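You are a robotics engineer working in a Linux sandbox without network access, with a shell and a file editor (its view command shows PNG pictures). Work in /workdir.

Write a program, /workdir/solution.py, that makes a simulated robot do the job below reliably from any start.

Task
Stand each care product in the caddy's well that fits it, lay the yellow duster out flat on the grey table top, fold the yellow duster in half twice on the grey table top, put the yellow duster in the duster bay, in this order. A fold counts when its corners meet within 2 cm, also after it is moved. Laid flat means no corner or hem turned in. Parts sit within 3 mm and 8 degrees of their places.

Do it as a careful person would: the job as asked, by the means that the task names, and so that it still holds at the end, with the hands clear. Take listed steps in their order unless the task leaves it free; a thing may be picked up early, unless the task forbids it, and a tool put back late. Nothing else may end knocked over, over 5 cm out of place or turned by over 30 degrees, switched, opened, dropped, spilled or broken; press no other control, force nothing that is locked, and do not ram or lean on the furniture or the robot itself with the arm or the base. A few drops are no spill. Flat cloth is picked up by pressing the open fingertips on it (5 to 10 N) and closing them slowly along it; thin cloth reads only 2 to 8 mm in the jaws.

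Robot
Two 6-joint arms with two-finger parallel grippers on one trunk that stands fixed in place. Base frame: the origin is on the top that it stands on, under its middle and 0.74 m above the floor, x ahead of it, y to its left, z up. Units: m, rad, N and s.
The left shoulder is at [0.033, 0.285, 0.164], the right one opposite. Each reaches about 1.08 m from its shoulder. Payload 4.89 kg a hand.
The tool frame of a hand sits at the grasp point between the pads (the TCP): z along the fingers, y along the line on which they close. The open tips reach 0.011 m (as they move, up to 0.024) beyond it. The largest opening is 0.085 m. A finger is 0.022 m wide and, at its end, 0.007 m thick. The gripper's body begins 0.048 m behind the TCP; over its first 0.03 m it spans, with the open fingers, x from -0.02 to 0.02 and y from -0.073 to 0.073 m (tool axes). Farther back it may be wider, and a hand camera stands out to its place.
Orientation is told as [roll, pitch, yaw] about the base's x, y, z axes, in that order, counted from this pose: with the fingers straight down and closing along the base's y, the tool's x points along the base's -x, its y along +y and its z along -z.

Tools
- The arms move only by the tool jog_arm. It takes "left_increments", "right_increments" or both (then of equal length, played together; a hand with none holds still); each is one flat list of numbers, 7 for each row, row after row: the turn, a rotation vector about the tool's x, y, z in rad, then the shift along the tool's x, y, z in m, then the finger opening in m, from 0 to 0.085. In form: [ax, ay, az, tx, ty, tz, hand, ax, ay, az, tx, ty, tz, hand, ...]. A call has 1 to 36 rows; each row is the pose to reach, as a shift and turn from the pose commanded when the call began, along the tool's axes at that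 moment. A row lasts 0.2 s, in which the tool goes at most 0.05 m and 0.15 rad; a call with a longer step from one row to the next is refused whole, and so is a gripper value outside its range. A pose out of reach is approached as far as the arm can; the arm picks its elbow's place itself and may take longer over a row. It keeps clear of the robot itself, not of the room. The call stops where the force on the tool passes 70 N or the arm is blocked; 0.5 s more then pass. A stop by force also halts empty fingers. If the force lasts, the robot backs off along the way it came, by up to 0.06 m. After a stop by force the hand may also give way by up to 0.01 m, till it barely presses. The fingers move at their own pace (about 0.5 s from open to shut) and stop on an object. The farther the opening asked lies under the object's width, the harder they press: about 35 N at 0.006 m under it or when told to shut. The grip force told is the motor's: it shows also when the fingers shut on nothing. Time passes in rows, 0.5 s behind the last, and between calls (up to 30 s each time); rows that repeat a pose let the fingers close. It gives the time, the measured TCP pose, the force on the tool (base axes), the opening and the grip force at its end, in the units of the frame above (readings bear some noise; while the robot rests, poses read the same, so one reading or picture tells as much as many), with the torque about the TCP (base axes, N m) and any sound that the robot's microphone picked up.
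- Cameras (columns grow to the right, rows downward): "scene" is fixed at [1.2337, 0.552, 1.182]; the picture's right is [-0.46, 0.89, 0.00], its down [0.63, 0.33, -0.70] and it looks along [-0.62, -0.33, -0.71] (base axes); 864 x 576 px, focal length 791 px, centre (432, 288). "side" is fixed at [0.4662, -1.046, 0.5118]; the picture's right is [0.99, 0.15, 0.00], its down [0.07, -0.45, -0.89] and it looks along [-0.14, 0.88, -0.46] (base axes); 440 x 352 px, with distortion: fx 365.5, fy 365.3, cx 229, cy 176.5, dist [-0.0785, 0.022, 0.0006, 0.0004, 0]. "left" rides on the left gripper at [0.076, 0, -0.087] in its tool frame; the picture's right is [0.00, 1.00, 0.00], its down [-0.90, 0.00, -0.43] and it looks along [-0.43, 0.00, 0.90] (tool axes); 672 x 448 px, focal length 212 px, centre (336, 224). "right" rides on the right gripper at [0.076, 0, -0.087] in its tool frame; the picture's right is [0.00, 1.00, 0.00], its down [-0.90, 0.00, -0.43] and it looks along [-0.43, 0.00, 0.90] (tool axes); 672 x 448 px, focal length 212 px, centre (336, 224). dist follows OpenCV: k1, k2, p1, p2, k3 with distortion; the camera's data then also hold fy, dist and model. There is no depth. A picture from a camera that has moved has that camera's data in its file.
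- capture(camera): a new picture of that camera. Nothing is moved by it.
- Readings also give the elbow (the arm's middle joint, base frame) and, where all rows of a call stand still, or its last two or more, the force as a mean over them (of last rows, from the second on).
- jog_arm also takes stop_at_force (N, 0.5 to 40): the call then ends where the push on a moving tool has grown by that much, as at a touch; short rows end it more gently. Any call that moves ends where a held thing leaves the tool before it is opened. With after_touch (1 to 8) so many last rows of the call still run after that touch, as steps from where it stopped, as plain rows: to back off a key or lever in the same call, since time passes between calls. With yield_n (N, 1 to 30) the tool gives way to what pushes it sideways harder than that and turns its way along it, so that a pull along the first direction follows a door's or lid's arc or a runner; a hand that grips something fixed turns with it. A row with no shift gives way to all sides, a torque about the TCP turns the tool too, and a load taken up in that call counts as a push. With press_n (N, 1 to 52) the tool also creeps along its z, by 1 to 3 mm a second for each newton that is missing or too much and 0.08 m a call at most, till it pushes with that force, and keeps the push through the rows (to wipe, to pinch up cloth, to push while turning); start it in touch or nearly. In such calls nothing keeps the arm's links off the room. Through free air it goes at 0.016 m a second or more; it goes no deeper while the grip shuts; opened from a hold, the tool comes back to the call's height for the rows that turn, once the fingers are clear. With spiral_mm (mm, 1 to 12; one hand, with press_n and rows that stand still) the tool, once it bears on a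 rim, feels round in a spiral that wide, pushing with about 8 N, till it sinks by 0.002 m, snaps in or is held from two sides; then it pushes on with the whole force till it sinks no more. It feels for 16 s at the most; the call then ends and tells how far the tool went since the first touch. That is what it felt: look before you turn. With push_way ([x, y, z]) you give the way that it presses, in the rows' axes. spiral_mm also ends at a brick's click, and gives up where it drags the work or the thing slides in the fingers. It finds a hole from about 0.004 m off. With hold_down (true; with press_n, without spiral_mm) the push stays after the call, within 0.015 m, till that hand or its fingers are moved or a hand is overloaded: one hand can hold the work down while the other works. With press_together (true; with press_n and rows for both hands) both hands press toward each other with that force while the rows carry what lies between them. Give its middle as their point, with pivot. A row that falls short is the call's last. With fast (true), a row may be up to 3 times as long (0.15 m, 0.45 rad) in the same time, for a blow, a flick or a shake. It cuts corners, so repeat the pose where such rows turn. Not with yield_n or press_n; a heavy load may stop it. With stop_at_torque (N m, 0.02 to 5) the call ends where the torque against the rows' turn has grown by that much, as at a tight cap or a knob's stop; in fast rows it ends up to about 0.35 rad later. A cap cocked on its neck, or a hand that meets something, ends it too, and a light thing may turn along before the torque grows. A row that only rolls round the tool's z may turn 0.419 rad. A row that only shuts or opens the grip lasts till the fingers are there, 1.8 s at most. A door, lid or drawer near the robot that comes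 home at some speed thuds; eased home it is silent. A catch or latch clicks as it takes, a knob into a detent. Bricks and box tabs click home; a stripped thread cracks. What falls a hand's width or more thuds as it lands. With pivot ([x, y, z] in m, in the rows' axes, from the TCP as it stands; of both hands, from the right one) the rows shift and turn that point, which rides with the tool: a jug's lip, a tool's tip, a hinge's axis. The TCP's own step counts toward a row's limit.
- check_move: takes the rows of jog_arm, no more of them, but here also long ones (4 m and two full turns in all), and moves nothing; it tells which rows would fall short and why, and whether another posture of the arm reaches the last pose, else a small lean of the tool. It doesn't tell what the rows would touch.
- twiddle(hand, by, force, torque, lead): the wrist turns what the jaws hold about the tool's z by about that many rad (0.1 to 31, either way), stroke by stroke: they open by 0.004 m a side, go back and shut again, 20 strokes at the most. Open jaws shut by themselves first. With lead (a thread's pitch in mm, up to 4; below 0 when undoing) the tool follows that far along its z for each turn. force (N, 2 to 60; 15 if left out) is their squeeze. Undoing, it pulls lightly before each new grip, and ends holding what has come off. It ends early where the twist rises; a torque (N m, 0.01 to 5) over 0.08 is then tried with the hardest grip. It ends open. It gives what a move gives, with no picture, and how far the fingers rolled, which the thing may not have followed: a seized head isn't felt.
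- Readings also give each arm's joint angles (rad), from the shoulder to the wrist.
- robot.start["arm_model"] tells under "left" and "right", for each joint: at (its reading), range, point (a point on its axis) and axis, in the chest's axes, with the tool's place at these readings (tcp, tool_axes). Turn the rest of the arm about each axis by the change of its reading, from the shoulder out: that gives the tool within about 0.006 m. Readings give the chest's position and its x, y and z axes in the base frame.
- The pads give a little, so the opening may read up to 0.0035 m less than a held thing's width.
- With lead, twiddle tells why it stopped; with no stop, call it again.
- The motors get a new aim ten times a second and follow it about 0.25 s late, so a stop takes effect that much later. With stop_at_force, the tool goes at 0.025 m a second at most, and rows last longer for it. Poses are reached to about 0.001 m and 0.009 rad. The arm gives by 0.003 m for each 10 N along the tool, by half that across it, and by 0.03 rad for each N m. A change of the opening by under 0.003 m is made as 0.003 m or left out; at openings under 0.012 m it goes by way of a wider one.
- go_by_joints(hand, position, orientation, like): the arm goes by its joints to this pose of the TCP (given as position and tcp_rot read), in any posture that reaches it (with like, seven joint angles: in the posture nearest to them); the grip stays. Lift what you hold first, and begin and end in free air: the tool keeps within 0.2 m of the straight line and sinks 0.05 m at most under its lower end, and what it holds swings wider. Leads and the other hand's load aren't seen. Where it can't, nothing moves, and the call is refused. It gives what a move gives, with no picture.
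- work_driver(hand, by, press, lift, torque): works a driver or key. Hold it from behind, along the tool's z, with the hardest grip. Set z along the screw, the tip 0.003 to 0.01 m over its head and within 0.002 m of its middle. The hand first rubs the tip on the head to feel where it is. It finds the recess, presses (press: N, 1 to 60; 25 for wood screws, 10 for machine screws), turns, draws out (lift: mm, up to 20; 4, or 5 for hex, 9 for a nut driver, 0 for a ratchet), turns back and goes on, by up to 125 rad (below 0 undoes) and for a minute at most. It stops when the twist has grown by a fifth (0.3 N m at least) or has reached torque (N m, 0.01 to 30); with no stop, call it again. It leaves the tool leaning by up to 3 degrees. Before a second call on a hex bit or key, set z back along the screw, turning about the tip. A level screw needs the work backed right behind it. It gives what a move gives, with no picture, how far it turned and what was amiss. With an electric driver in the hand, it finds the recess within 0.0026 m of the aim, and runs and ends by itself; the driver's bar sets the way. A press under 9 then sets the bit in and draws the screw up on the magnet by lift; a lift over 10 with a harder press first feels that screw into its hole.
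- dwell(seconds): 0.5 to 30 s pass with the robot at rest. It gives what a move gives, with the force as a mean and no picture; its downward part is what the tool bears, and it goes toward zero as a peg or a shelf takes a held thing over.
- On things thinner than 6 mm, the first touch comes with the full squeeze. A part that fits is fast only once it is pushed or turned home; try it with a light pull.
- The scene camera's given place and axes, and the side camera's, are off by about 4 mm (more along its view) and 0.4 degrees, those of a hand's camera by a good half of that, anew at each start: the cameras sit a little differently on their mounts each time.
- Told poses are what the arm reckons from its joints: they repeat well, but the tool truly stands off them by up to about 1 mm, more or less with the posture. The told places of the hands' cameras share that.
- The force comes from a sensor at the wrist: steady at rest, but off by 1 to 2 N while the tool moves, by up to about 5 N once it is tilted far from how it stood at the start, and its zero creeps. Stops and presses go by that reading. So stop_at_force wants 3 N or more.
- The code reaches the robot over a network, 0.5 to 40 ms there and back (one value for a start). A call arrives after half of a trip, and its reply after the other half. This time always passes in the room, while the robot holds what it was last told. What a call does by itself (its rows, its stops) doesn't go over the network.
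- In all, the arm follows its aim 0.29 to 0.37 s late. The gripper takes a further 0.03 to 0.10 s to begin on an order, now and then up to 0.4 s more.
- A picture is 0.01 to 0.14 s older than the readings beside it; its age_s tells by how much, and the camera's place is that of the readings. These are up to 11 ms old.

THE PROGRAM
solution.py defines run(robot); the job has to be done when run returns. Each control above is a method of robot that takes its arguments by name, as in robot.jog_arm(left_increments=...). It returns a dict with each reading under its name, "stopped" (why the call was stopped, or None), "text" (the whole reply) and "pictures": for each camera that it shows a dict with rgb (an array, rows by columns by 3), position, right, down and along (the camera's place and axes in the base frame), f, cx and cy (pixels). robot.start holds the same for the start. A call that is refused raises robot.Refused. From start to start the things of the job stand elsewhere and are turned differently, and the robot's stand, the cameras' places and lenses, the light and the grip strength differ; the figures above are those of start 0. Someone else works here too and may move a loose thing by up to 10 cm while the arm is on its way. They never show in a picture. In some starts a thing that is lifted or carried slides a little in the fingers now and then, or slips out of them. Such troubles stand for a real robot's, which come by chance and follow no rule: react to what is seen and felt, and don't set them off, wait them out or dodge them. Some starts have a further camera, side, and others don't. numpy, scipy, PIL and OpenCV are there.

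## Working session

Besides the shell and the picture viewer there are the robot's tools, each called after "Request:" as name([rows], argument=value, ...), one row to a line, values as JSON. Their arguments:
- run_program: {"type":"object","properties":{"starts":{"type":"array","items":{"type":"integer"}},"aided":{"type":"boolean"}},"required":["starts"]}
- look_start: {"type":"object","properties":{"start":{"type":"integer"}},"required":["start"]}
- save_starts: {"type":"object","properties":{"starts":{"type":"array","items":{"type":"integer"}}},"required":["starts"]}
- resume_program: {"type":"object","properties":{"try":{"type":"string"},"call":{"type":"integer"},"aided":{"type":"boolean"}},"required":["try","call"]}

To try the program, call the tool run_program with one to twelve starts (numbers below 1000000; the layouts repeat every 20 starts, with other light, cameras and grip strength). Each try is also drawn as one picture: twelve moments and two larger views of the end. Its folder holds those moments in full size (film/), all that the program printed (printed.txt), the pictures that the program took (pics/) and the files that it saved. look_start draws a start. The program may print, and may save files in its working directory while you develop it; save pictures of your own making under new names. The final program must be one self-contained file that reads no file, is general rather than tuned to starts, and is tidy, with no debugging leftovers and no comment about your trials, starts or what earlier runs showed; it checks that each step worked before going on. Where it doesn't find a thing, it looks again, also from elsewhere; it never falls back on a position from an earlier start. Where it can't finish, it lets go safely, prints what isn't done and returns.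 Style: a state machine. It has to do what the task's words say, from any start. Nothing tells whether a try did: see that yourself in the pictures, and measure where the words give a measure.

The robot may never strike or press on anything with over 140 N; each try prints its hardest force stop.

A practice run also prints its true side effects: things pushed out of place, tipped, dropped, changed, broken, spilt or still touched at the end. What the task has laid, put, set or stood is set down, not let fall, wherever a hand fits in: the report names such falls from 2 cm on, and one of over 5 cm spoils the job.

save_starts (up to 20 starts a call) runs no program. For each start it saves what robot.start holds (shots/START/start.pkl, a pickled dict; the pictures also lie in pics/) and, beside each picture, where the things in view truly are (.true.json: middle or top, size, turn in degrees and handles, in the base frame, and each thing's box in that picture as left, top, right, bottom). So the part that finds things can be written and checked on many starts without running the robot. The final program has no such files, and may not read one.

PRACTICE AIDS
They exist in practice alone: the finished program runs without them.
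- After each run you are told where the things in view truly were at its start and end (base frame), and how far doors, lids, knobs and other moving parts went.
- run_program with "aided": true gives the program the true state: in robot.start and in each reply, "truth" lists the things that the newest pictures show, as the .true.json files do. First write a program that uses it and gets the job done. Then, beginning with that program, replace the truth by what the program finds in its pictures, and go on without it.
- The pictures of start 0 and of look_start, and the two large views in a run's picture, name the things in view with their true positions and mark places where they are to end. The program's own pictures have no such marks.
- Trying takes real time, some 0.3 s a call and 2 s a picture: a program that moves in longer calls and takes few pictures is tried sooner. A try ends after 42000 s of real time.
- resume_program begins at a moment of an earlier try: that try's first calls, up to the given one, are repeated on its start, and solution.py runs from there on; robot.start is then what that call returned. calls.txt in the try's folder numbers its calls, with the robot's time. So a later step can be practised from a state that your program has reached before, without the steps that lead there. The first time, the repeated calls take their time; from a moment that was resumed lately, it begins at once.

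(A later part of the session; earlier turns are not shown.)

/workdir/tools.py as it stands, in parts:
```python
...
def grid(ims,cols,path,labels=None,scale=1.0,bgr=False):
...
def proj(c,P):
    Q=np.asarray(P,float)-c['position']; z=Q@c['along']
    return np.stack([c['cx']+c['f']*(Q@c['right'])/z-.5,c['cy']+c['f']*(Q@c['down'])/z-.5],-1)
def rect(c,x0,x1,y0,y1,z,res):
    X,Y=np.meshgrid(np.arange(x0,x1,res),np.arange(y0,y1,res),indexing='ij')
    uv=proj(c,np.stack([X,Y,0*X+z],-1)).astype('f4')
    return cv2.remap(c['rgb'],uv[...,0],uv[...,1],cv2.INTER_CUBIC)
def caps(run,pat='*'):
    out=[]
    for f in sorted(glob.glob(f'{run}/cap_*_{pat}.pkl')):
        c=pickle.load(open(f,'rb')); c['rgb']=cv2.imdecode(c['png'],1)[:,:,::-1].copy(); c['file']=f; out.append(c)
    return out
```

Request:
run_program(starts=[0,1,2,3,4,6,8,10,12,13,16,17], aided=true)

```text
start 0: the program ran to its end; ended at 277 s after 205 calls; force stops 0; side effects: none; picture: runs/007_start0/film.png
truly, at the start (base frame, m): oak oil bottle middle [0.355, -0.363, 0.053], turned -158.0 degrees; touch-up paint pot middle [0.231, -0.355, 0.03], turned -159.0 degrees; wax brush middle [0.225, -0.197, 0.053], turned 57.0 degrees; scratch pen middle [0.351, -0.144, 0.038], turned 113.0 degrees; beeswax tin middle [0.482, -0.249, 0.022], turned -26.0 degrees; glue bottle middle [0.417, -0.144, 0.044], turned -76.0 degrees; wax filler stick middle [0.134, -0.262, 0.03], turned 102.0 degrees; yellow duster middle [0.344, 0.078, 0.017], its own corners [[0.361, -0.015, 0.001], [0.313, 0.087, 0.001], [0.383, 0.188, 0.001], [0.458, 0.049, 0.001]], 32% lying open; grey table top top [0.25, 0.05, 0.0], turned 90.0 degrees; duster bay top [0.442, 0.38, 0.006], turned 90.0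 degrees; oak caddy middle [0.385, 0.38, 0.017], turned 90.0 degrees
truly, at the end (base frame, m): oak oil bottle middle [0.251, 0.3, 0.059], turned 171.0 degrees; touch-up paint pot middle [0.255, 0.457, 0.036], turned 126.0 degrees; wax brush middle [0.243, 0.354, 0.059], turned -78.0 degrees; scratch pen middle [0.242, 0.4, 0.044], turned 98.0 degrees; beeswax tin middle [0.303, 0.38, 0.028], turned -26.0 degrees; glue bottle middle [0.311, 0.306, 0.05], turned -76.0 degrees; wax filler stick middle [0.314, 0.453, 0.036], turned -90.0 degrees; yellow duster middle [0.391, -0.114, 0.005], its own corners [[0.502, 0.075, 0.002], [0.386, -0.115, 0.001], [0.356, -0.317, 0.003], [0.298, -0.094, 0.001]], 49% lying open; grey table top top [0.25, 0.05, 0.0], turned 90.0 degrees; duster bay top [0.442, 0.38, 0.006], turned 90.0 degrees; oak caddy middle [0.385, 0.38, 0.017], turned 90.0 degrees

start 1: the program crashed; ended at 0 s after 1 calls; force stops 0; side effects: none; picture: runs/007_start1/film.png
truly, at the start (base frame, m): oak oil bottle middle [0.281, -0.473, 0.053], turned -138.0 degrees; touch-up paint pot middle [0.498, -0.323, 0.03], turned 171.0 degrees; wax brush middle [0.267, -0.316, 0.053], turned 103.0 degrees; scratch pen middle [0.266, -0.375, 0.038], turned 127.0 degrees; beeswax tin middle [0.499, -0.442, 0.022], turned 138.0 degrees; glue bottle middle [0.425, -0.198, 0.044], turned 28.0 degrees; wax filler stick middle [0.312, -0.22, 0.03], turned -69.0 degrees; yellow duster middle [0.341, -0.063, 0.016], its own corners [[0.328, -0.17, 0.001], [0.311, -0.055, 0.001], [0.404, 0.032, 0.001], [0.418, -0.141, 0.001]], 30% lying open; duster bay top [0.442, 0.28, 0.006], turned 90.0 degrees; oak caddy middle [0.385, 0.28, 0.017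], turned 90.0 degrees
truly, at the end (base frame, m): oak oil bottle middle [0.281, -0.473, 0.053], turned -138.0 degrees; touch-up paint pot middle [0.498, -0.323, 0.03], turned 171.0 degrees; wax brush middle [0.267, -0.316, 0.053], turned 103.0 degrees; scratch pen middle [0.266, -0.375, 0.038], turned 127.0 degrees; beeswax tin middle [0.499, -0.442, 0.022], turned 138.0 degrees; glue bottle middle [0.425, -0.198, 0.044], turned 28.0 degrees; wax filler stick middle [0.312, -0.22, 0.03], turned -69.0 degrees; yellow duster middle [0.341, -0.063, 0.016], its own corners [[0.328, -0.17, 0.001], [0.311, -0.055, 0.001], [0.404, 0.032, 0.001], [0.418, -0.141, 0.001]], 30% lying open; duster bay top [0.442, 0.28, 0.006], turned 90.0 degrees; oak caddy middle [0.385, 0.28, 0.017], turned 90.0 degrees
Traceback (most recent call last):
  File "solution.py", line 992, in run
    V.update(VARS[int(re.findall(r'start(\d+)',os.getcwd())[-1])]); setup(robot); log(H,V)
                                                                    ~~~~~^^^^^^^
  File "solution.py", line 781, in setup
    room(TRUTH['grey table top']['top'])
         ~~~~~^^^^^^^^^^^^^^^^^^
KeyError: 'grey table top'

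start 2: the program ran to its end; ended at 271 s after 207 calls; force stops 0; side effects: none; picture: runs/007_start2/film.png
truly, at the start (base frame, m): oak oil bottle middle [0.52, -0.145, 0.053], turned 140.0 degrees; touch-up paint pot middle [0.353, -0.387, 0.03], turned -45.0 degrees; wax brush middle [0.181, -0.35, 0.053], turned 73.0 degrees; scratch pen middle [0.292, -0.212, 0.038], turned 110.0 degrees; beeswax tin middle [0.474, -0.289, 0.022], turned -105.0 degrees; glue bottle middle [0.452, -0.472, 0.044], turned -3.0 degrees; wax filler stick middle [0.33, -0.12, 0.03], turned -78.0 degrees; yellow duster middle [0.399, -0.011, 0.019], its own corners [[0.429, -0.122, 0.001], [0.403, 0.028, 0.001], [0.437, 0.101, 0.001], [0.483, -0.059, 0.002]], 28% lying open; grey table top top [0.25, 0.0, 0.0], turned 90.0 degrees; duster bay top [0.442, 0.33, 0.006], turned 90.0 degrees; oak caddy middle [0.385, 0.33, 0.017], turned 90.0 degrees
truly, at the end (base frame, m): oak oil bottle middle [0.251, 0.251, 0.059], turned 141.0 degrees; touch-up paint pot middle [0.254, 0.407, 0.036], turned -60.0 degrees; wax brush middle [0.244, 0.306, 0.059], turned 88.0 degrees; scratch pen middle [0.242, 0.35, 0.044], turned -100.0 degrees; beeswax tin middle [0.302, 0.331, 0.028], turned -120.0 degrees; glue bottle middle [0.311, 0.257, 0.05], turned 177.0 degrees; wax filler stick middle [0.314, 0.404, 0.036], turned -90.0 degrees; yellow duster middle [0.322, 0.01, 0.003], its own corners [[0.286, -0.114, 0.006], [0.477, -0.131, 0.001], [0.432, 0.193, 0.003], [0.329, 0.133, 0.004]], 72% lying open; grey table top top [0.25, 0.0, 0.0], turned 90.0 degrees; duster bay top [0.442, 0.33, 0.006], turned 90.0 degrees; oak caddy middle [0.385, 0.33, 0.017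], turned 90.0 degrees

start 3: the program ran to its end; ended at 260 s after 209 calls; force stops 0; side effects: none; picture: runs/007_start3/film.png
truly, at the start (base frame, m): oak oil bottle middle [0.379, -0.195, 0.053], turned -4.0 degrees; touch-up paint pot middle [0.477, -0.459, 0.03], turned 64.0 degrees; wax brush middle [0.227, -0.355, 0.053], turned 107.0 degrees; scratch pen middle [0.273, -0.273, 0.038], turned 93.0 degrees; beeswax tin middle [0.149, -0.294, 0.022], turned 131.0 degrees; glue bottle middle [0.485, -0.157, 0.044], turned 122.0 degrees; wax filler stick middle [0.553, -0.228, 0.03], turned 60.0 degrees; yellow duster middle [0.306, 0.008, 0.018], its own corners [[0.319, -0.091, 0.001], [0.281, 0.02, 0.001], [0.327, 0.134, 0.001], [0.37, -0.049, 0.001]], 30% lying open; grey table top top [0.25, 0.0, 0.0], turned 90.0 degrees; duster bay top [0.442, 0.33, 0.006], turned 90.0 degrees; oak caddy middle [0.385, 0.33, 0.017], turned 90.0 degrees
truly, at the end (base frame, m): oak oil bottle middle [0.381, -0.125, 0.019], turned 10.0 degrees; touch-up paint pot middle [0.254, 0.407, 0.036], turned 64.0 degrees; wax brush middle [0.244, 0.305, 0.059], turned 48.0 degrees; scratch pen middle [0.242, 0.349, 0.044], turned -50.0 degrees; beeswax tin middle [0.303, 0.33, 0.028], turned 71.0 degrees; glue bottle middle [0.312, 0.256, 0.05], turned 122.0 degrees; wax filler stick middle [0.313, 0.403, 0.036], turned 90.0 degrees; yellow duster middle [0.3, 0.033, 0.008], its own corners [[0.253, -0.125, 0.001], [0.404, 0.065, 0.001], [0.305, 0.21, 0.001], [0.443, 0.04, 0.015]], 48% lying open; grey table top top [0.25, 0.0, 0.0], turned 90.0 degrees; duster bay top [0.442, 0.33, 0.006], turned 90.0 degrees; oak caddy middle [0.385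, 0.33, 0.017], turned 90.0 degrees

start 4: the program ran to its end; ended at 268 s after 218 calls; force stops 0; side effects: none; picture: runs/007_start4/film.png
truly, at the start (base frame, m): oak oil bottle middle [0.12, -0.176, 0.053], turned -69.0 degrees; touch-up paint pot middle [0.313, -0.306, 0.03], turned 118.0 degrees; wax brush middle [0.2, -0.114, 0.053], turned 82.0 degrees; scratch pen middle [0.252, -0.201, 0.038], turned 115.0 degrees; beeswax tin middle [0.453, -0.138, 0.022], turned -169.0 degrees; glue bottle middle [0.37, -0.071, 0.044], turned 171.0 degrees; wax filler stick middle [0.487, -0.249, 0.03], turned 126.0 degrees; yellow duster middle [0.343, 0.08, 0.019], its own corners [[0.348, -0.016, 0.001], [0.301, 0.112, 0.004], [0.386, 0.199, 0.001], [0.392, 0.011, 0.001]], 28% lying open; grey table top top [0.25, 0.1, 0.0], turned 90.0 degrees; duster bay top [0.442, 0.43, 0.006], turned 90.0 degrees; oak caddy middle [0.385, 0.43, 0.017], turned 90.0 degrees
truly, at the end (base frame, m): oak oil bottle middle [0.25, 0.35, 0.059], turned -70.0 degrees; touch-up paint pot middle [0.254, 0.508, 0.036], turned 88.0 degrees; wax brush middle [0.242, 0.405, 0.059], turned 172.0 degrees; scratch pen middle [0.241, 0.45, 0.044], turned 100.0 degrees; beeswax tin middle [0.302, 0.43, 0.028], turned -167.0 degrees; glue bottle middle [0.31, 0.356, 0.05], turned 171.0 degrees; wax filler stick middle [0.312, 0.503, 0.036], turned 90.0 degrees; yellow duster middle [0.449, 0.112, 0.01], its own corners [[0.243, 0.147, 0.001], [0.49, 0.187, 0.001], [0.482, -0.005, 0.001], [0.504, 0.102, 0.001]], 41% lying open; grey table top top [0.25, 0.1, 0.0], turned 90.0 degrees; duster bay top [0.442, 0.43, 0.006], turned 90.0 degrees; oak caddy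 middle [0.385, 0.43, 0.017], turned 90.0 degrees

start 6: the program ran to its end; ended at 272 s after 220 calls; force stops 0; side effects: none; picture: runs/007_start6/film.png
truly, at the start (base frame, m): oak oil bottle middle [0.444, -0.329, 0.053], turned -136.0 degrees; touch-up paint pot middle [0.146, -0.545, 0.03], turned 138.0 degrees; wax brush middle [0.313, -0.429, 0.053], turned 87.0 degrees; scratch pen middle [0.32, -0.254, 0.038], turned 112.0 degrees; beeswax tin middle [0.476, -0.518, 0.022], turned -129.0 degrees; glue bottle middle [0.46, -0.42, 0.044], turned -55.0 degrees; wax filler stick middle [0.262, -0.314, 0.03], turned -49.0 degrees; yellow duster middle [0.33, -0.073, 0.017], its own corners [[0.364, -0.161, 0.001], [0.283, -0.088, 0.001], [0.336, 0.046, 0.001], [0.435, -0.114, 0.001]], 33% lying open; grey table top top [0.25, -0.1, 0.0], turned 90.0 degrees; duster bay top [0.442, 0.23, 0.006], turned 90.0 degrees; oak caddy middle [0.385, 0.23, 0.017], turned 90.0 degrees
truly, at the end (base frame, m): oak oil bottle middle [0.252, 0.15, 0.059], turned -136.0 degrees; touch-up paint pot middle [0.253, 0.307, 0.036], turned 138.0 degrees; wax brush middle [0.244, 0.204, 0.059], turned 102.0 degrees; scratch pen middle [0.242, 0.251, 0.044], turned -173.0 degrees; beeswax tin middle [0.302, 0.23, 0.028], turned -114.0 degrees; glue bottle middle [0.312, 0.156, 0.05], turned -40.0 degrees; wax filler stick middle [0.312, 0.303, 0.036], turned 90.0 degrees; yellow duster middle [0.359, -0.09, 0.002], its own corners [[0.508, -0.254, 0.006], [0.23, -0.218, 0.001], [0.2, 0.069, 0.001], [0.516, 0.062, 0.014]], 98% lying open; grey table top top [0.25, -0.1, 0.0], turned 90.0 degrees; duster bay top [0.442, 0.23, 0.006], turned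 90.0 degrees; oak caddy middle [0.385, 0.23, 0.017], turned 90.0 degrees

start 8: the program crashed; ended at 0 s after 1 calls; force stops 0; side effects: none; picture: runs/007_start8/film.png
truly, at the start (base frame, m): oak oil bottle middle [0.321, -0.401, 0.053], turned 15.0 degrees; touch-up paint pot middle [0.511, -0.334, 0.03], turned 162.0 degrees; wax brush middle [0.264, -0.372, 0.053], turned 51.0 degrees; scratch pen middle [0.239, -0.312, 0.038], turned 74.0 degrees; beeswax tin middle [0.543, -0.213, 0.022], turned -133.0 degrees; glue bottle middle [0.409, -0.283, 0.044], turned 17.0 degrees; wax filler stick middle [0.476, -0.119, 0.03], turned -71.0 degrees; yellow duster middle [0.407, 0.006, 0.016], its own corners [[0.422, -0.107, 0.001], [0.354, 0.022, 0.001], [0.417, 0.135, 0.001], [0.462, -0.026, 0.001]], 32% lying open; duster bay top [0.442, 0.33, 0.006], turned 90.0 degrees; oak caddy middle [0.385, 0.33, 0.017], turned 90.0 degrees
truly, at the end (base frame, m): oak oil bottle middle [0.321, -0.401, 0.053], turned 15.0 degrees; touch-up paint pot middle [0.511, -0.334, 0.03], turned 162.0 degrees; wax brush middle [0.264, -0.372, 0.053], turned 51.0 degrees; scratch pen middle [0.239, -0.312, 0.038], turned 74.0 degrees; beeswax tin middle [0.543, -0.213, 0.022], turned -133.0 degrees; glue bottle middle [0.409, -0.283, 0.044], turned 17.0 degrees; wax filler stick middle [0.476, -0.119, 0.03], turned -71.0 degrees; yellow duster middle [0.407, 0.006, 0.016], its own corners [[0.422, -0.107, 0.001], [0.354, 0.022, 0.001], [0.417, 0.135, 0.001], [0.462, -0.026, 0.001]], 32% lying open; duster bay top [0.442, 0.33, 0.006], turned 90.0 degrees; oak caddy middle [0.385, 0.33, 0.017], turned 90.0 degrees
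Traceback (most recent call last):
  File "solution.py", line 992, in run
    V.update(VARS[int(re.findall(r'start(\d+)',os.getcwd())[-1])]); setup(robot); log(H,V)
                                                                    ~~~~~^^^^^^^
  File "solution.py", line 781, in setup
    room(TRUTH['grey table top']['top'])
         ~~~~~^^^^^^^^^^^^^^^^^^
KeyError: 'grey table top'

start 10: the program ran to its end; ended at 271 s after 214 calls; force stops 0; side effects: none; picture: runs/007_start10/film.png
truly, at the start (base frame, m): oak oil bottle middle [0.313, -0.079, 0.053], turned -147.0 degrees; touch-up paint pot middle [0.263, -0.335, 0.03], turned 166.0 degrees; wax brush middle [0.225, -0.222, 0.053], turned 124.0 degrees; scratch pen middle [0.24, -0.126, 0.038], turned 97.0 degrees; beeswax tin middle [0.418, -0.107, 0.022], turned 99.0 degrees; glue bottle middle [0.538, -0.092, 0.044], turned 142.0 degrees; wax filler stick middle [0.496, -0.314, 0.03], turned -71.0 degrees; yellow duster middle [0.436, 0.143, 0.02], its own corners [[0.462, 0.054, 0.001], [0.422, 0.156, 0.004], [0.444, 0.268, 0.001], [0.536, 0.12, 0.001]], 30% lying open; grey table top top [0.25, 0.1, 0.0], turned 90.0 degrees; duster bay top [0.442, 0.43, 0.006], turned 90.0 degrees; oak caddy middle [0.385, 0.43, 0.017], turned 90.0 degrees
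truly, at the end (base frame, m): oak oil bottle middle [0.252, 0.35, 0.059], turned 93.0 degrees; touch-up paint pot middle [0.254, 0.507, 0.036], turned 166.0 degrees; wax brush middle [0.242, 0.405, 0.059], turned -101.0 degrees; scratch pen middle [0.243, 0.45, 0.044], turned 86.0 degrees; beeswax tin middle [0.303, 0.43, 0.028], turned 101.0 degrees; glue bottle middle [0.311, 0.356, 0.05], turned 145.0 degrees; wax filler stick middle [0.313, 0.504, 0.036], turned -90.0 degrees; yellow duster middle [0.376, -0.063, 0.011], its own corners [[0.4, -0.106, 0.001], [0.33, 0.145, 0.002], [0.344, -0.045, 0.001], [0.381, -0.248, 0.001]], 47% lying open; grey table top top [0.25, 0.1, 0.0], turned 90.0 degrees; duster bay top [0.442, 0.43, 0.006], turned 90.0 degrees; oak caddy middle [0.385, 0.43, 0.017], turned 90.0 degrees

start 12: the program ran to its end; ended at 275 s after 228 calls; force stops 0; side effects: none; picture: runs/007_start12/film.png
truly, at the start (base frame, m): oak oil bottle middle [0.383, -0.061, 0.053], turned -118.0 degrees; touch-up paint pot middle [0.145, -0.306, 0.03], turned -52.0 degrees; wax brush middle [0.168, -0.218, 0.053], turned 121.0 degrees; scratch pen middle [0.302, -0.105, 0.038], turned 117.0 degrees; beeswax tin middle [0.432, -0.203, 0.022], turned -14.0 degrees; glue bottle middle [0.275, -0.05, 0.044], turned 140.0 degrees; wax filler stick middle [0.504, -0.038, 0.03], turned -3.0 degrees; yellow duster middle [0.373, 0.08, 0.017], its own corners [[0.412, -0.008, 0.001], [0.342, 0.078, 0.001], [0.371, 0.205, 0.001], [0.475, 0.038, 0.001]], 35% lying open; grey table top top [0.25, 0.1, 0.0], turned 90.0 degrees; duster bay top [0.442, 0.43, 0.006], turned 90.0 degrees; oak caddy middle [0.385, 0.43, 0.017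], turned 90.0 degrees
truly, at the end (base frame, m): oak oil bottle middle [0.251, 0.35, 0.059], turned 121.0 degrees; touch-up paint pot middle [0.145, -0.306, 0.03], turned -52.0 degrees; wax brush middle [0.242, 0.405, 0.059], turned -89.0 degrees; scratch pen middle [0.241, 0.45, 0.044], turned 118.0 degrees; beeswax tin middle [0.302, 0.43, 0.028], turned -12.0 degrees; glue bottle middle [0.311, 0.357, 0.05], turned 143.0 degrees; wax filler stick middle [0.313, 0.503, 0.036], turned 0.0 degrees; yellow duster middle [0.404, 0.002, 0.002], its own corners [[0.564, 0.168, 0.001], [0.247, 0.144, 0.001], [0.248, -0.146, 0.006], [0.555, -0.152, 0.014]], 95% lying open; grey table top top [0.25, 0.1, 0.0], turned 90.0 degrees; duster bay top [0.442, 0.43, 0.006], turned 90.0 degrees; oak caddy middle [0.385, 0.43, 0.017], turned 90.0 degrees

start 13: the program ran to its end; ended at 256 s after 204 calls; force stops 0; side effects: none; picture: runs/007_start13/film.png
truly, at the start (base frame, m): oak oil bottle middle [0.45, -0.144, 0.053], turned 63.0 degrees; touch-up paint pot middle [0.298, -0.186, 0.03], turned -7.0 degrees; wax brush middle [0.219, -0.37, 0.053], turned 121.0 degrees; scratch pen middle [0.227, -0.236, 0.038], turned 80.0 degrees; beeswax tin middle [0.449, -0.329, 0.022], turned 71.0 degrees; glue bottle middle [0.534, -0.359, 0.044], turned -49.0 degrees; wax filler stick middle [0.555, -0.306, 0.03], turned -142.0 degrees; yellow duster middle [0.356, 0.015, 0.018], its own corners [[0.384, -0.077, 0.001], [0.356, 0.025, 0.001], [0.381, 0.135, 0.001], [0.471, 0.012, 0.001]], 30% lying open; grey table top top [0.25, 0.0, 0.0], turned 90.0 degrees; duster bay top [0.442, 0.33, 0.006], turned 90.0 degrees; oak caddy middle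 [0.385, 0.33, 0.017], turned 90.0 degrees
truly, at the end (base frame, m): oak oil bottle middle [0.251, 0.25, 0.059], turned 63.0 degrees; touch-up paint pot middle [0.254, 0.407, 0.036], turned -8.0 degrees; wax brush middle [0.243, 0.305, 0.059], turned 136.0 degrees; scratch pen middle [0.242, 0.35, 0.044], turned -91.0 degrees; beeswax tin middle [0.303, 0.331, 0.028], turned 57.0 degrees; glue bottle middle [0.31, 0.256, 0.05], turned 129.0 degrees; wax filler stick middle [0.313, 0.403, 0.036], turned -180.0 degrees; yellow duster middle [0.317, -0.028, 0.008], its own corners [[0.48, -0.058, 0.001], [0.277, 0.065, 0.002], [0.41, 0.015, 0.003], [0.307, -0.147, 0.003]], 44% lying open; grey table top top [0.25, 0.0, 0.0], turned 90.0 degrees; duster bay top [0.442, 0.33, 0.006], turned 90.0 degrees; oak caddy middle [0.385, 0.33, 0.017], turned 90.0 degrees

start 16: the program ran to its end; ended at 242 s after 194 calls; force stops 0; side effects: none; picture: runs/007_start16/film.png
truly, at the start (base frame, m): oak oil bottle middle [0.168, -0.282, 0.053], turned -76.0 degrees; touch-up paint pot middle [0.536, -0.166, 0.03], turned 78.0 degrees; wax brush middle [0.193, -0.218, 0.053], turned 53.0 degrees; scratch pen middle [0.253, -0.19, 0.038], turned 95.0 degrees; beeswax tin middle [0.468, -0.281, 0.022], turned -153.0 degrees; glue bottle middle [0.359, -0.309, 0.044], turned 138.0 degrees; wax filler stick middle [0.245, -0.041, 0.03], turned 121.0 degrees; yellow duster middle [0.318, 0.05, 0.017], its own corners [[0.357, -0.031, 0.001], [0.28, 0.048, 0.001], [0.311, 0.173, 0.001], [0.422, 0.023, 0.001]], 32% lying open; grey table top top [0.25, 0.1, 0.0], turned 90.0 degrees; duster bay top [0.442, 0.43, 0.006], turned 90.0 degrees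; oak caddy middle [0.385, 0.43, 0.017], turned 90.0 degrees
truly, at the end (base frame, m): oak oil bottle middle [0.235, -0.275, 0.019], turned -84.0 degrees; touch-up paint pot middle [0.253, 0.507, 0.036], turned 78.0 degrees; wax brush middle [0.242, 0.405, 0.059], turned 23.0 degrees; scratch pen middle [0.242, 0.45, 0.044], turned 94.0 degrees; beeswax tin middle [0.303, 0.43, 0.028], turned -153.0 degrees; glue bottle middle [0.312, 0.356, 0.05], turned 138.0 degrees; wax filler stick middle [0.313, 0.504, 0.036], turned 90.0 degrees; yellow duster middle [0.429, 0.089, 0.01], its own corners [[0.334, 0.141, 0.014], [0.518, 0.159, 0.001], [0.522, 0.112, 0.004], [0.495, 0.128, 0.007]], 26% lying open; grey table top top [0.25, 0.1, 0.0], turned 90.0 degrees; duster bay top [0.442, 0.43, 0.006], turned 90.0 degrees; oak caddy middle [0.385, 0.43, 0.017], turned 90.0 degrees

start 17: the program ran to its end; ended at 257 s after 215 calls; force stops 0; side effects: none; picture: runs/007_start17/film.png
truly, at the start (base frame, m): oak oil bottle middle [0.404, -0.33, 0.053], turned -87.0 degrees; touch-up paint pot middle [0.215, -0.389, 0.03], turned -76.0 degrees; wax brush middle [0.152, -0.204, 0.053], turned 125.0 degrees; scratch pen middle [0.376, -0.203, 0.038], turned 70.0 degrees; beeswax tin middle [0.445, -0.205, 0.022], turned 16.0 degrees; glue bottle middle [0.409, -0.469, 0.044], turned 17.0 degrees; wax filler stick middle [0.172, -0.139, 0.03], turned -110.0 degrees; yellow duster middle [0.323, 0.01, 0.017], its own corners [[0.375, -0.073, 0.001], [0.291, 0.004, 0.001], [0.298, 0.139, 0.001], [0.417, -0.016, 0.001]], 31% lying open; grey table top top [0.25, 0.0, 0.0], turned 90.0 degrees; duster bay top [0.442, 0.33, 0.006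], turned 90.0 degrees; oak caddy middle [0.385, 0.33, 0.017], turned 90.0 degrees
truly, at the end (base frame, m): oak oil bottle middle [0.423, -0.261, 0.019], turned -5.0 degrees; touch-up paint pot middle [0.254, 0.408, 0.036], turned -106.0 degrees; wax brush middle [0.222, 0.305, 0.067], turned 121.0 degrees; scratch pen middle [0.242, 0.351, 0.044], turned 145.0 degrees; beeswax tin middle [0.302, 0.331, 0.028], turned 0.0 degrees; glue bottle middle [0.459, -0.075, 0.015], turned -85.0 degrees; wax filler stick middle [0.313, 0.404, 0.036], turned -180.0 degrees; yellow duster middle [0.363, 0.002, 0.004], its own corners [[0.207, -0.163, 0.001], [0.509, -0.138, 0.012], [0.505, 0.16, 0.001], [0.216, 0.146, 0.024]], 94% lying open; grey table top top [0.25, 0.0, 0.0], turned 90.0 degrees; duster bay top [0.442, 0.33, 0.006], turned 90.0 degrees; oak caddy middle [0.385, 0.33, 0.017], turned 90.0 degrees
```

```bash
cd /workdir; for s in 0 2 3 4 6 10 12 13 16 17; do echo "== $s $(head -3 runs/007_start$s/log.txt | grep "'w'" | cut -c7-170 | tr -d "' ")"; grep -E "PRODUCTS DONE|RESULT|\] plan|\] pinched|Trouble|Error|\] hem" runs/007_start$s/log.txt | python3 -c "
import sys,re
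out=[]
for l in sys.stdin:
    if 'RESULT' in l: out.append('open '+l.split('open')[1].split()[0])
    elif '] hem' in l: out.append('hem%.1f'%float(l.split()[2]))
    elif '] pinched' in l: out.append(l.split()[2]+' %.1fs '%float(l.split()[3])+str(re.findall(r'\((-?[0-9.]+), ',l))+' |')
    elif 'PRODUCTS' in l: out.append(l.split()[0])
    elif 'rror' in l or 'Trouble' in l: out.append(l.strip()[:100])
print(' '.join(out).replace(\"'\",''))"; done
```

```text
== 0 {w:0.035,rows:8,style:perp,fold2:one,carry:mid,shake:False,brush:False,kite:hem,arc:0.8,edge:0.005,wait:False}
[135.6] open 0.32 hem11.9 hang 2.9s [0.0021] | open 0.38 hem4.1 kite 2.9s [0.0021, 0.0044] | open 0.76 hem4.9 hang 2.9s [0.0023] | open 0.57 hem9.3 kite 2.9s [0.0023, 0.0027] | open 0.47 hem5.6 hang 2.9s [0.0017] | open 0.49 hem4.9 kite 2.8s [0.0, 0.0] | open 0.49
== 2 {w:0.025,rows:8,style:perp,fold2:one,carry:K,shake:False,brush:True,kite:shoulder,arc:0.8,edge:0.005,wait:False}
[136.3] open 0.28 hem11.9 hang 2.8s [0.0] | open 0.28 hem12.3 kite 2.9s [0.0, 0.0] | open 0.28 hem12.6 hang 2.9s [0.0] | open 0.28 hem12.4 kite 2.9s [0.0024, 0.0019] | open 0.41 hem6.8 hang 2.9s [0.0027] | open 0.38 hem4.9 kite 2.9s [0.0035, 0.0024] | open 0.72
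== 3 {w:0.045,rows:8,style:diag,fold2:two,carry:two,shake:True,brush:True,kite:hem,arc:0.8,edge:0.005,wait:False}
[116.9] open 0.3 hem8.6 hang 2.8s [0.0087] | open 0.47 hem9.2 kite 2.9s [0.002, 0.0064] | open 0.59 hem4.7 hang 2.9s [0.002] | open 0.76 hem6.4 kite 2.8s [0.002, 0.0028] | open 0.47 hem5.6 hang 2.8s [0.002] | open 0.45 hem8.7 kite 2.9s [0.0039, 0.0025] | open 0.48
== 4 {w:0.035,rows:5,style:perp,fold2:one,carry:K,shake:True,brush:False,kite:shoulder,arc:0.95,edge:0.005,wait:False}
[133.4] open 0.28 hem8.9 hang 2.3s [0.0056] | open 0.28 hem10.8 kite 2.3s [0.0024, 0.0015] | open 0.41 hem4.2 hang 2.3s [0.0024] | open 0.44 hem8.8 kite 2.3s [0.0027, 0.0024] | open 0.87 hem2.1 spread 2.3s [0.0024, 0.0024] | open 0.97 hem1.7 spread 2.3s [0.0024, 0.0] | open 0.41
== 6 {w:0.035,rows:8,style:perp,fold2:one,carry:mid,shake:True,brush:True,kite:hem,arc:0.8,edge:-0.004,wait:False}
[137.4] open 0.33 hem13.2 hang 2.8s [0.0022] | open 0.68 hem2.8 spread 2.8s [0.0022, 0.003] | open 0.9 hem1.2 spread 2.8s [0.0033, 0.0033] | open 0.96 hem2.6 spread 2.9s [0.0037, 0.0033] | open 0.93 hem1.4 spread 2.8s [0.0033, 0.0037] | open 0.97 hem2.9 spread 2.8s [0.003, 0.003] | open 0.98
== 10 {w:0.035,rows:12,style:perp,fold2:two,carry:two,shake:False,brush:False,kite:shoulder,arc:0.8,edge:0.005,wait:Fal
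[132.5] open 0.3 hem11.2 hang 3.7s [0.0021] | open 0.46 hem5.6 kite 3.1s [0.0032, 0.0036] | open 0.66 hem3.5 spread 3.7s [0.0008, 0.0021] | open 0.38 hem6.0 hang 3.7s [0.0021] | open 0.38 hem6.4 kite 3.6s [0.0, 0.0] | open 0.39 hem6.0 hang 3.7s [0.0015] | open 0.47
== 12 {w:0.03,rows:8,style:diag,fold2:one,carry:K,shake:True,brush:False,kite:hem,arc:0.8,edge:-0.004,wait:False}
[136.2] open 0.35 hem13.2 hang 2.9s [0.0] | open 0.37 hem10.3 kite 3.5s [0.0017, 0.0025] | open 0.34 hem3.7 spread 2.8s [0.002, 0.0025] | open 0.69 hem4.9 hang 2.8s [0.0] | open 0.69 hem4.6 kite 2.8s [0.0017, 0.0] | open 0.44 hem3.9 spread 2.9s [0.002, 0.0017] | open 0.95
== 13 {w:0.025,rows:8,style:perp,fold2:two,carry:mid,shake:False,brush:False,kite:hem,arc:0.65,edge:0.012,wait:False}
[130.1] open 0.3 hem11.6 hang 2.9s [0.0016] | open 0.35 hem5.6 kite 2.8s [0.0051, 0.0] | open 0.36 hem3.4 spread 2.8s [0.0, 0.0061] | open 0.37 hem7.1 hang 2.9s [0.0] | open 0.38 hem8.2 kite 2.8s [0.0019, 0.0051] | open 0.44 hem6.7 hang 2.8s [0.0] | open 0.44
== 16 {w:0.045,rows:8,style:perp,fold2:one,carry:K,shake:False,brush:True,kite:hem,arc:0.8,edge:-0.008,wait:False}
[110.8] open 0.32 hem10.3 hang 2.9s [0.0016] | open 0.47 hem4.4 kite 3.5s [0.002, 0.0029] | open 0.7 hem2.9 spread 3.5s [0.0121, 0.0056] | open 0.89 fold1 3.5s [0.0023, 0.0121] | open 0.4 fold2 2.9s [0.0036] | open 0.25 stow 2.9s [0.0] | open 0.26
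== 17 {w:0.03,rows:8,style:perp,fold2:one,carry:mid,shake:True,brush:False,kite:shoulder,arc:0.95,edge:0.005,wait:False
[125.6] open 0.31 hem11.7 hang 2.9s [0.0016] | open 0.55 hem10.4 kite 2.8s [0.0029, 0.0024] | open 0.62 hem1.8 spread 2.9s [0.0019, 0.0016] | open 0.97 hem1.8 spread 2.9s [0.0008, 0.0] | open 0.96 hem4.2 hang 2.9s [0.0] | open 0.96 hem2.9 spread 2.9s [0.0024, 0.0019] | open 0.94
```

```bash
cd /workdir && cat > looks.py <<'E'
import sys,glob,tools,cv2,numpy as np,pickle
pre=sys.argv[1]; starts=sys.argv[2].split(','); tags=sys.argv[3].split(',') if len(sys.argv)>3 else ['look','half','quarter']; n=int(sys.argv[4]) if len(sys.argv)>4 else 7
res=float(sys.argv[5]) if len(sys.argv)>5 else .002
ims=[];lab=[]
for s in starts:
    cs=[c for t in tags for c in tools.caps(f'runs/{pre}_start{s}',t)]; cs.sort(key=lambda c:c['file']); cs=cs[:n]
    for c in cs:
        d=c['truth']['yellow duster']; m=np.array(d['centre']); x0,y0=m[0]-.23,m[1]-.26
        T=tools.rect(c,x0,x0+.46,y0,y0+.52,.002,res).copy()
        for i,p in enumerate(d['own_corners']):
            u=np.array([(p[1]-y0)/res,(p[0]-x0)/res]).round().astype(int); cv2.circle(T,tuple(u),2,(0,0,255),-1); cv2.putText(T,str(i),tuple(u+3),0,.4,(0,0,255),1)
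        ims.append(T); lab.append('%s #%s %.2f'%(s,c['file'].split('cap_')[1][:3],d['lies_open']))
    for _ in range(n-len(cs)): ims.append(np.zeros((9,9,3),'u1')); lab.append('')
tools.grid(ims,n,'v/g.png',lab,1)
E
python3 looks.py 007 0,2,3,4,6; cp v/g.png v/g2.png; python3 looks.py 007 10,12,13,16,17
```

```text
(no output)
```

View /workdir/v/g2.png

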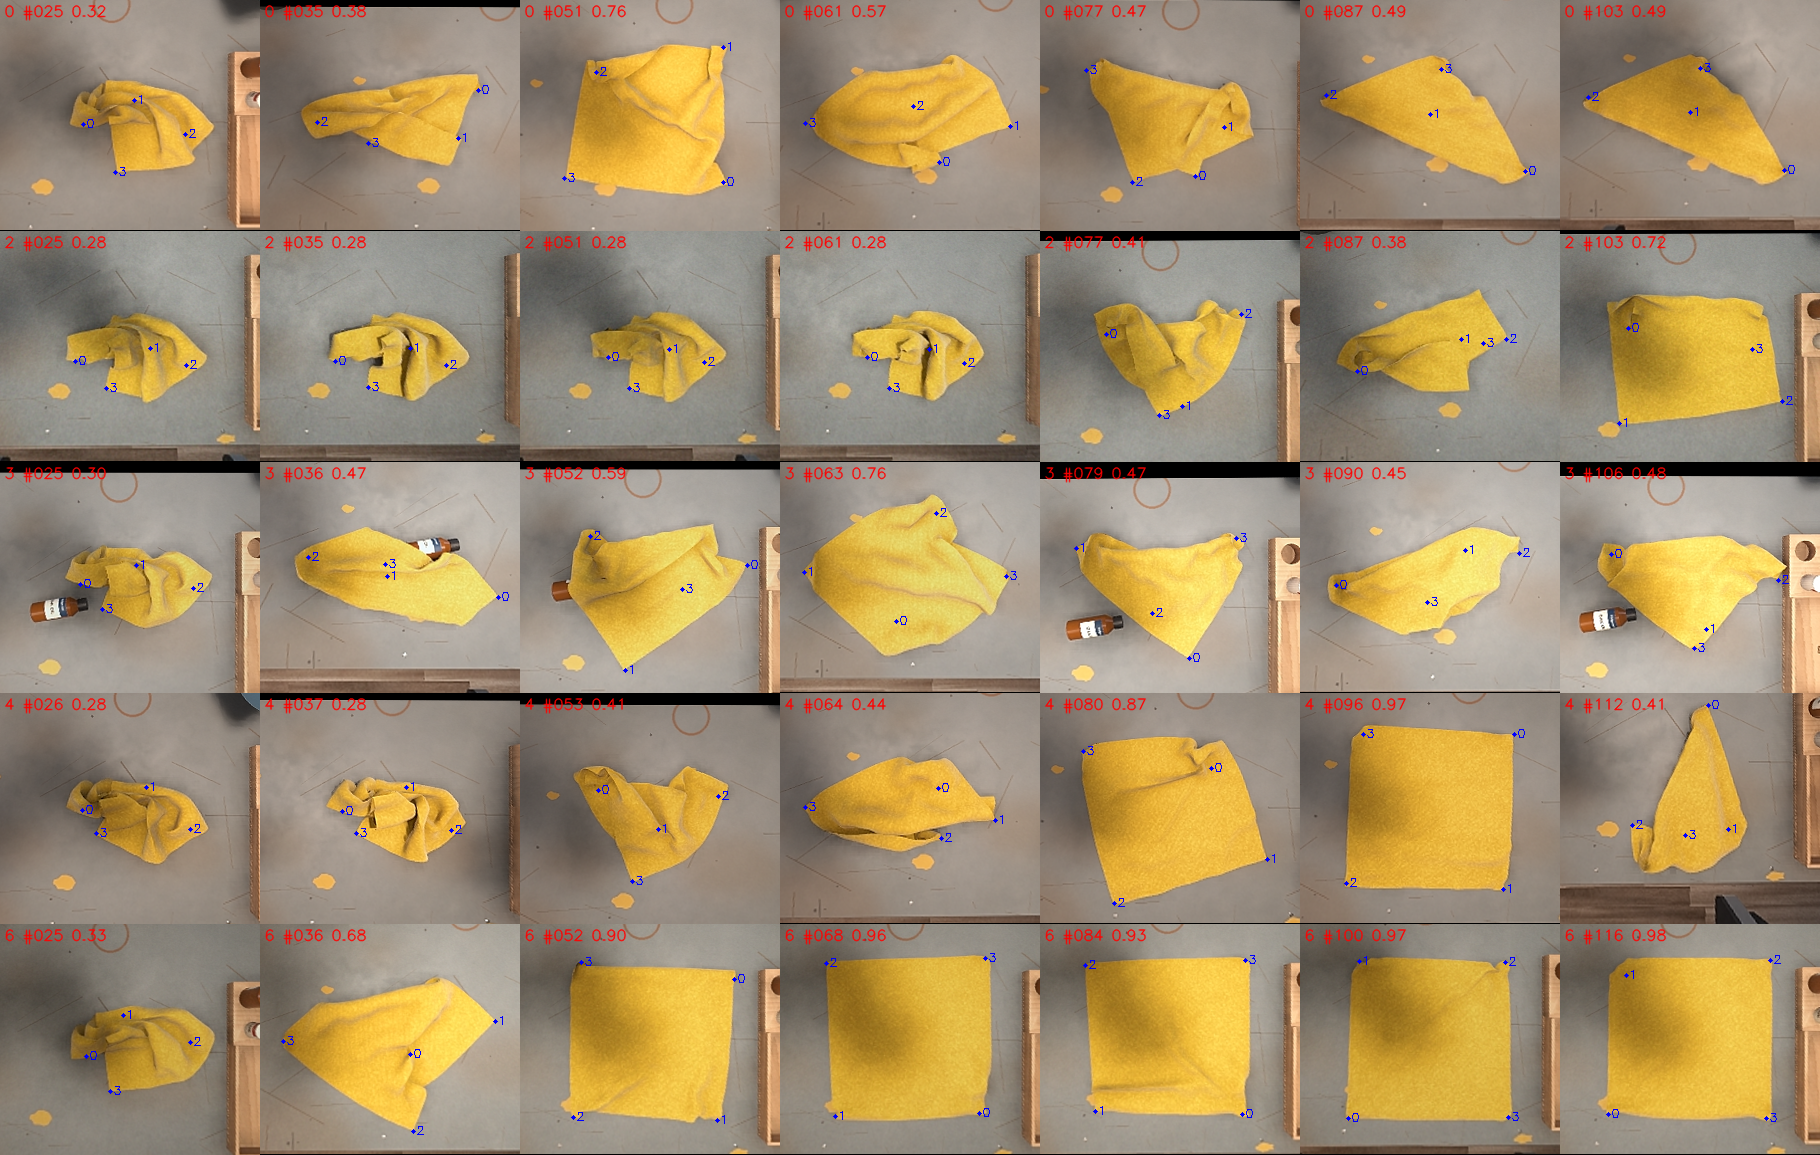

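View /workdir/v/g.png

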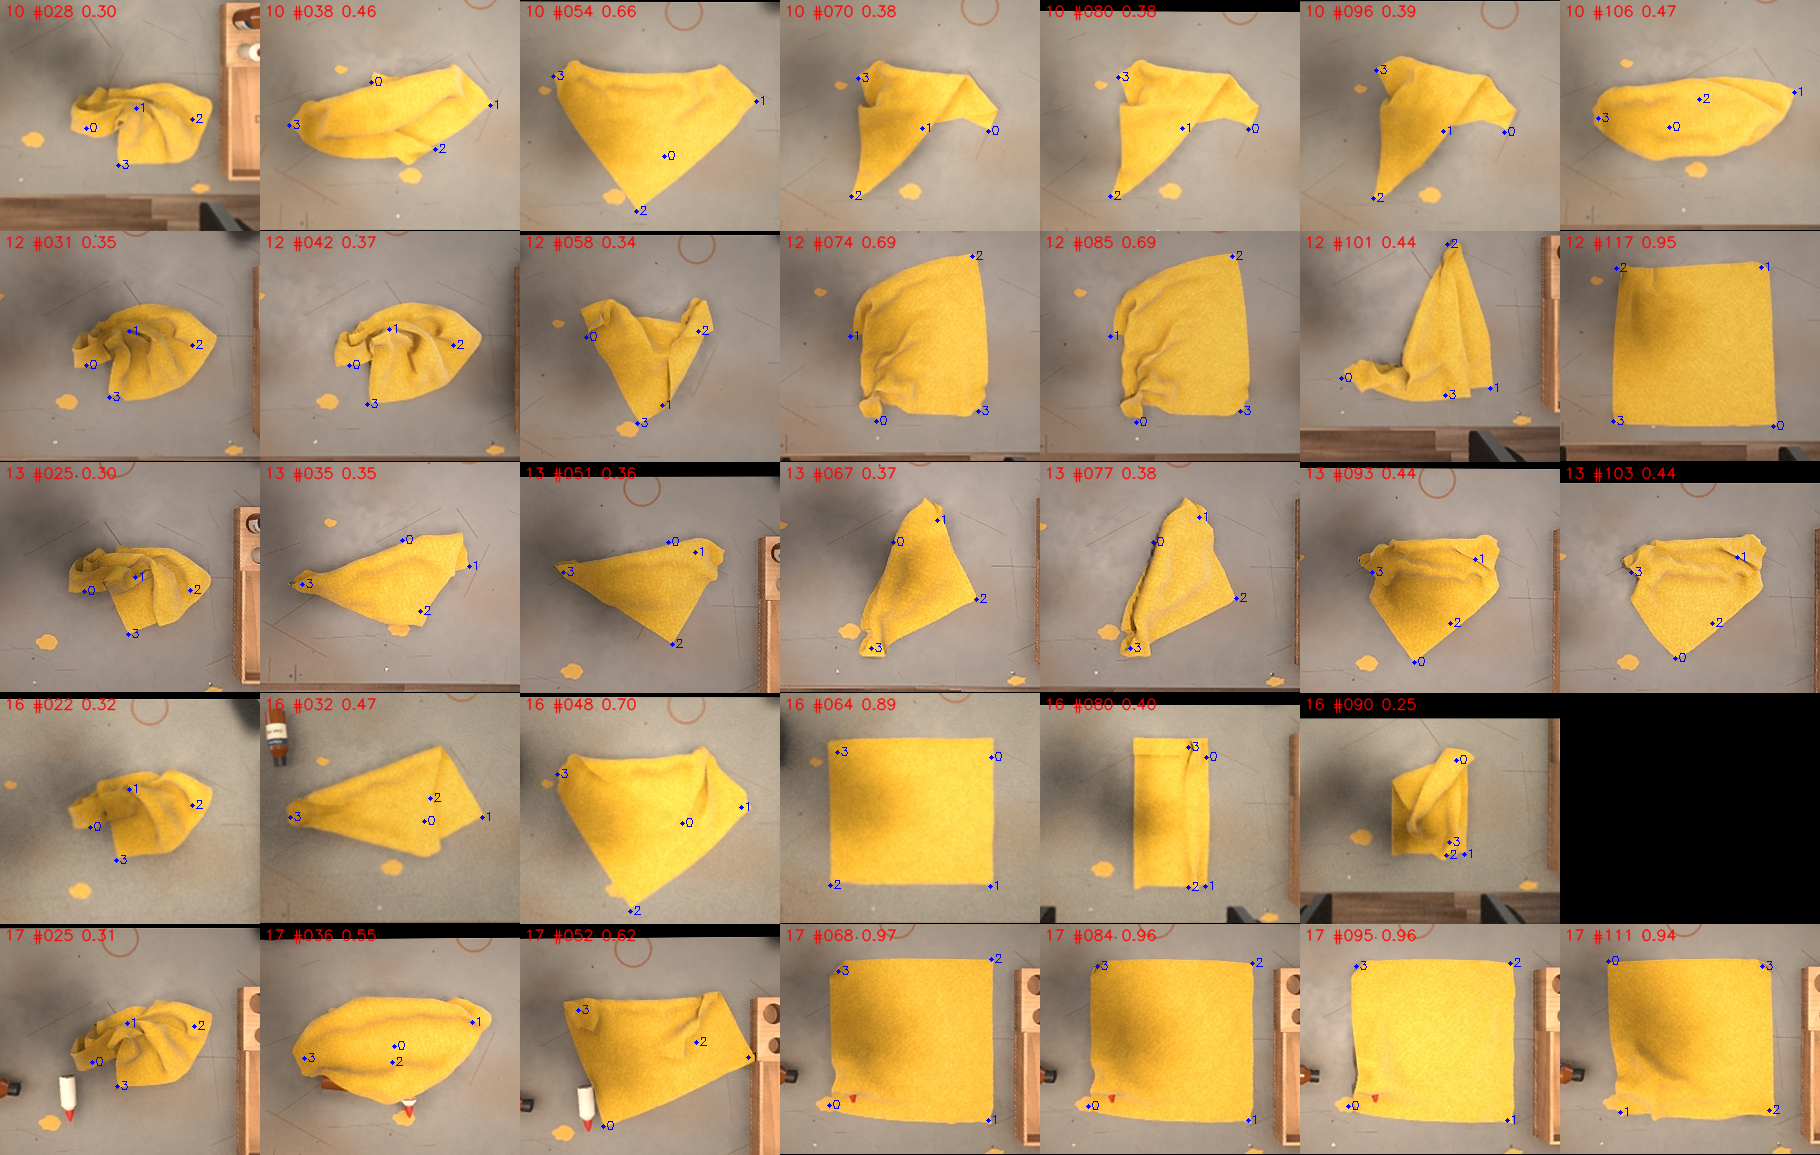

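```bash
cd /workdir && cat > close.py <<'E'
import sys,glob,tools,cv2,numpy as np
ims=[];lab=[]
for spec in sys.argv[2:]:
    run,rng=spec.split(':'); a,b=map(int,rng.split('-'))
    cs=[c for c in tools.caps('runs/'+run) if a<=int(c['file'].split('cap_')[1][:3])<=b and c['cam']!='scene']
    for h in ('left','right'):
      for c in cs:
        if c['cam']!=h or 'look' in c['tag']: continue
        im=c['rgb'].copy(); d=c['truth']['yellow duster']
        for i,p in enumerate(d['own_corners']):
            u=tools.proj(c,p)
            if np.abs(u).max()<2000 and (np.array(p)-c['position'])@c['along']>0: cv2.circle(im,tuple(u.round().astype(int)),2,(0,0,255),-1); cv2.putText(im,str(i),tuple(u.round().astype(int)+3),0,.45,(0,0,255),1)
        ims.append(im[130:350,206:466]); lab.append(c['file'].split('cap_')[1][:-4]+' '+h[0])
tools.grid(ims,int(sys.argv[1]),'v/g.png',lab,1.15)
E
python3 close.py 6 007_start6:85-98 007_start6:101-114 007_start16:65-78; grep -A22 "snap 100 " runs/007_start6/log.txt | cut -c1-330
```

```text
[250.3] snap 100 right look [[0.544, -0.268, 0.007], [0.228, -0.246, 0.005], [0.23, 0.046, 0.007], [0.541, 0.052, 0.001]] 0.97 0.016
[250.3] outline area 1.167 cut 0.00 [0.332, 0.325] [([0.222, -0.222], 161, [0.03, 0.28]), ([0.229, -0.248], 131, [0.06, 0.3]), ([0.545, -0.274], 84, [0.33, 0.32]), ([0.547, 0.042], 104, [0.03, 0.32]), ([0.532, 0.058], 101, [0.3, 0.03]), ([0.23, 0.05], 65, [0.03, 0.32])]
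[250.3] RESULT look5 pairs [0.292, 0.311, 0.317, 0.32, 0.432, 0.444] open 0.97 top 0.016
[250.3] flat? [0.3316, 0.3253] 0.9733 0.0227
[250.3] hem 2.8935
[250.3] plan spread 1.6302 0.104 0.0577 {'left': ([0.516, 0.026], [[0.516, 0.026, 0.024, 1.563, -0.0, 0.0], [0.495, 0.042, 0.028, 1.571, -0.0, 0.0]]), 'right': ([0.514, -0.256], [[0.514, -0.256, 0.024, 1.563, -0.0, 0.0], [0.495, -0.242, 0.028, 1.571, -0.0, 0.0]])}
[254.0] snap 101 left spread hover [[0.544, -0.268, 0.007], [0.228, -0.246, 0.005], [0.23, 0.046, 0.007], [0.541, 0.052, 0.001]] 0.97 0.016
[254.0] snap 102 right spread hover [[0.544, -0.268, 0.007], [0.228, -0.246, 0.005], [0.23, 0.046, 0.007], [0.541, 0.052, 0.001]] 0.97 0.016
[257.9] pinched spread 2.8 None [(0.003, 7.8, [0.0007, 0.0005, 0.0011], [2.6, -0.5, 7.5]), (0.003, 4.5, [-0.0004, 0.0006, 0.0014], [1.6, 0.4, 5.6])]
[257.9] snap 103 left spread pinched [[0.513, -0.268, 0.002], [0.23, -0.25, 0.007], [0.233, 0.057, 0.003], [0.517, 0.038, 0.025]] 0.91 0.025
[257.9] snap 104 right spread pinched [[0.513, -0.268, 0.002], [0.23, -0.25, 0.007], [0.233, 0.057, 0.003], [0.517, 0.038, 0.025]] 0.91 0.025
[262.0] carried spread hanging None [(0.003, 7.8, [0.6, -1.1, 0.3], [-0.0012, 0.0001, -0.0023]), (0.003, 4.2, [-0.2, 0.4, 0.1], [-0.0019, 0.0012, -0.0037])]
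[262.0] snap 105 left spread hanging [[0.143, -0.254, 0.317], [0.137, -0.235, 0.025], [0.092, 0.067, 0.032], [0.144, 0.054, 0.341]] 0.11 0.341
[262.0] snap 106 right spread hanging [[0.143, -0.254, 0.317], [0.143, -0.235, 0.025], [0.096, 0.065, 0.031], [0.144, 0.054, 0.341]] 0.09 0.341
[262.0] snap 107 scene spread hanging [[0.143, -0.254, 0.317], [0.149, -0.236, 0.025], [0.103, 0.065, 0.03], [0.144, 0.054, 0.341]] 0.07 0.341
[266.2] carried spread laid None [(0.003, 8.0, [-0.2, -1.9, 2.7], [-0.0014, 0.0007, -0.0029]), (0.003, 4.8, [-0.6, 0.5, 1.5], [-0.0004, 0.0004, -0.0022])]
[266.2] snap 108 left spread laid [[0.494, -0.254, 0.002], [0.23, -0.218, 0.001], [0.201, 0.069, 0.001], [0.494, 0.054, 0.025]] 0.93 0.025
[266.2] snap 109 right spread laid [[0.494, -0.254, 0.002], [0.23, -0.218, 0.001], [0.201, 0.069, 0.001], [0.494, 0.054, 0.026]] 0.93 0.026
[266.2] snap 110 scene spread laid [[0.494, -0.254, 0.002], [0.23, -0.218, 0.001], [0.201, 0.069, 0.001], [0.494, 0.054, 0.026]] 0.93 0.026
[267.5] snap 111 left spread open [[0.508, -0.254, 0.006], [0.23, -0.218, 0.001], [0.2, 0.069, 0.001], [0.513, 0.057, 0.019]] 0.98 0.019
[267.5] snap 112 right spread open [[0.508, -0.254, 0.006], [0.23, -0.218, 0.001], [0.2, 0.069, 0.001], [0.513, 0.057, 0.019]] 0.98 0.019
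[268.7] snap 113 left spread up [[0.508, -0.254, 0.006], [0.23, -0.218, 0.001], [0.2, 0.069, 0.001], [0.516, 0.062, 0.014]] 0.98 0.016
[268.7] snap 114 right spread up [[0.508, -0.254, 0.006], [0.23, -0.218, 0.001], [0.2, 0.069, 0.001], [0.516, 0.062, 0.014]] 0.98 0.016
```

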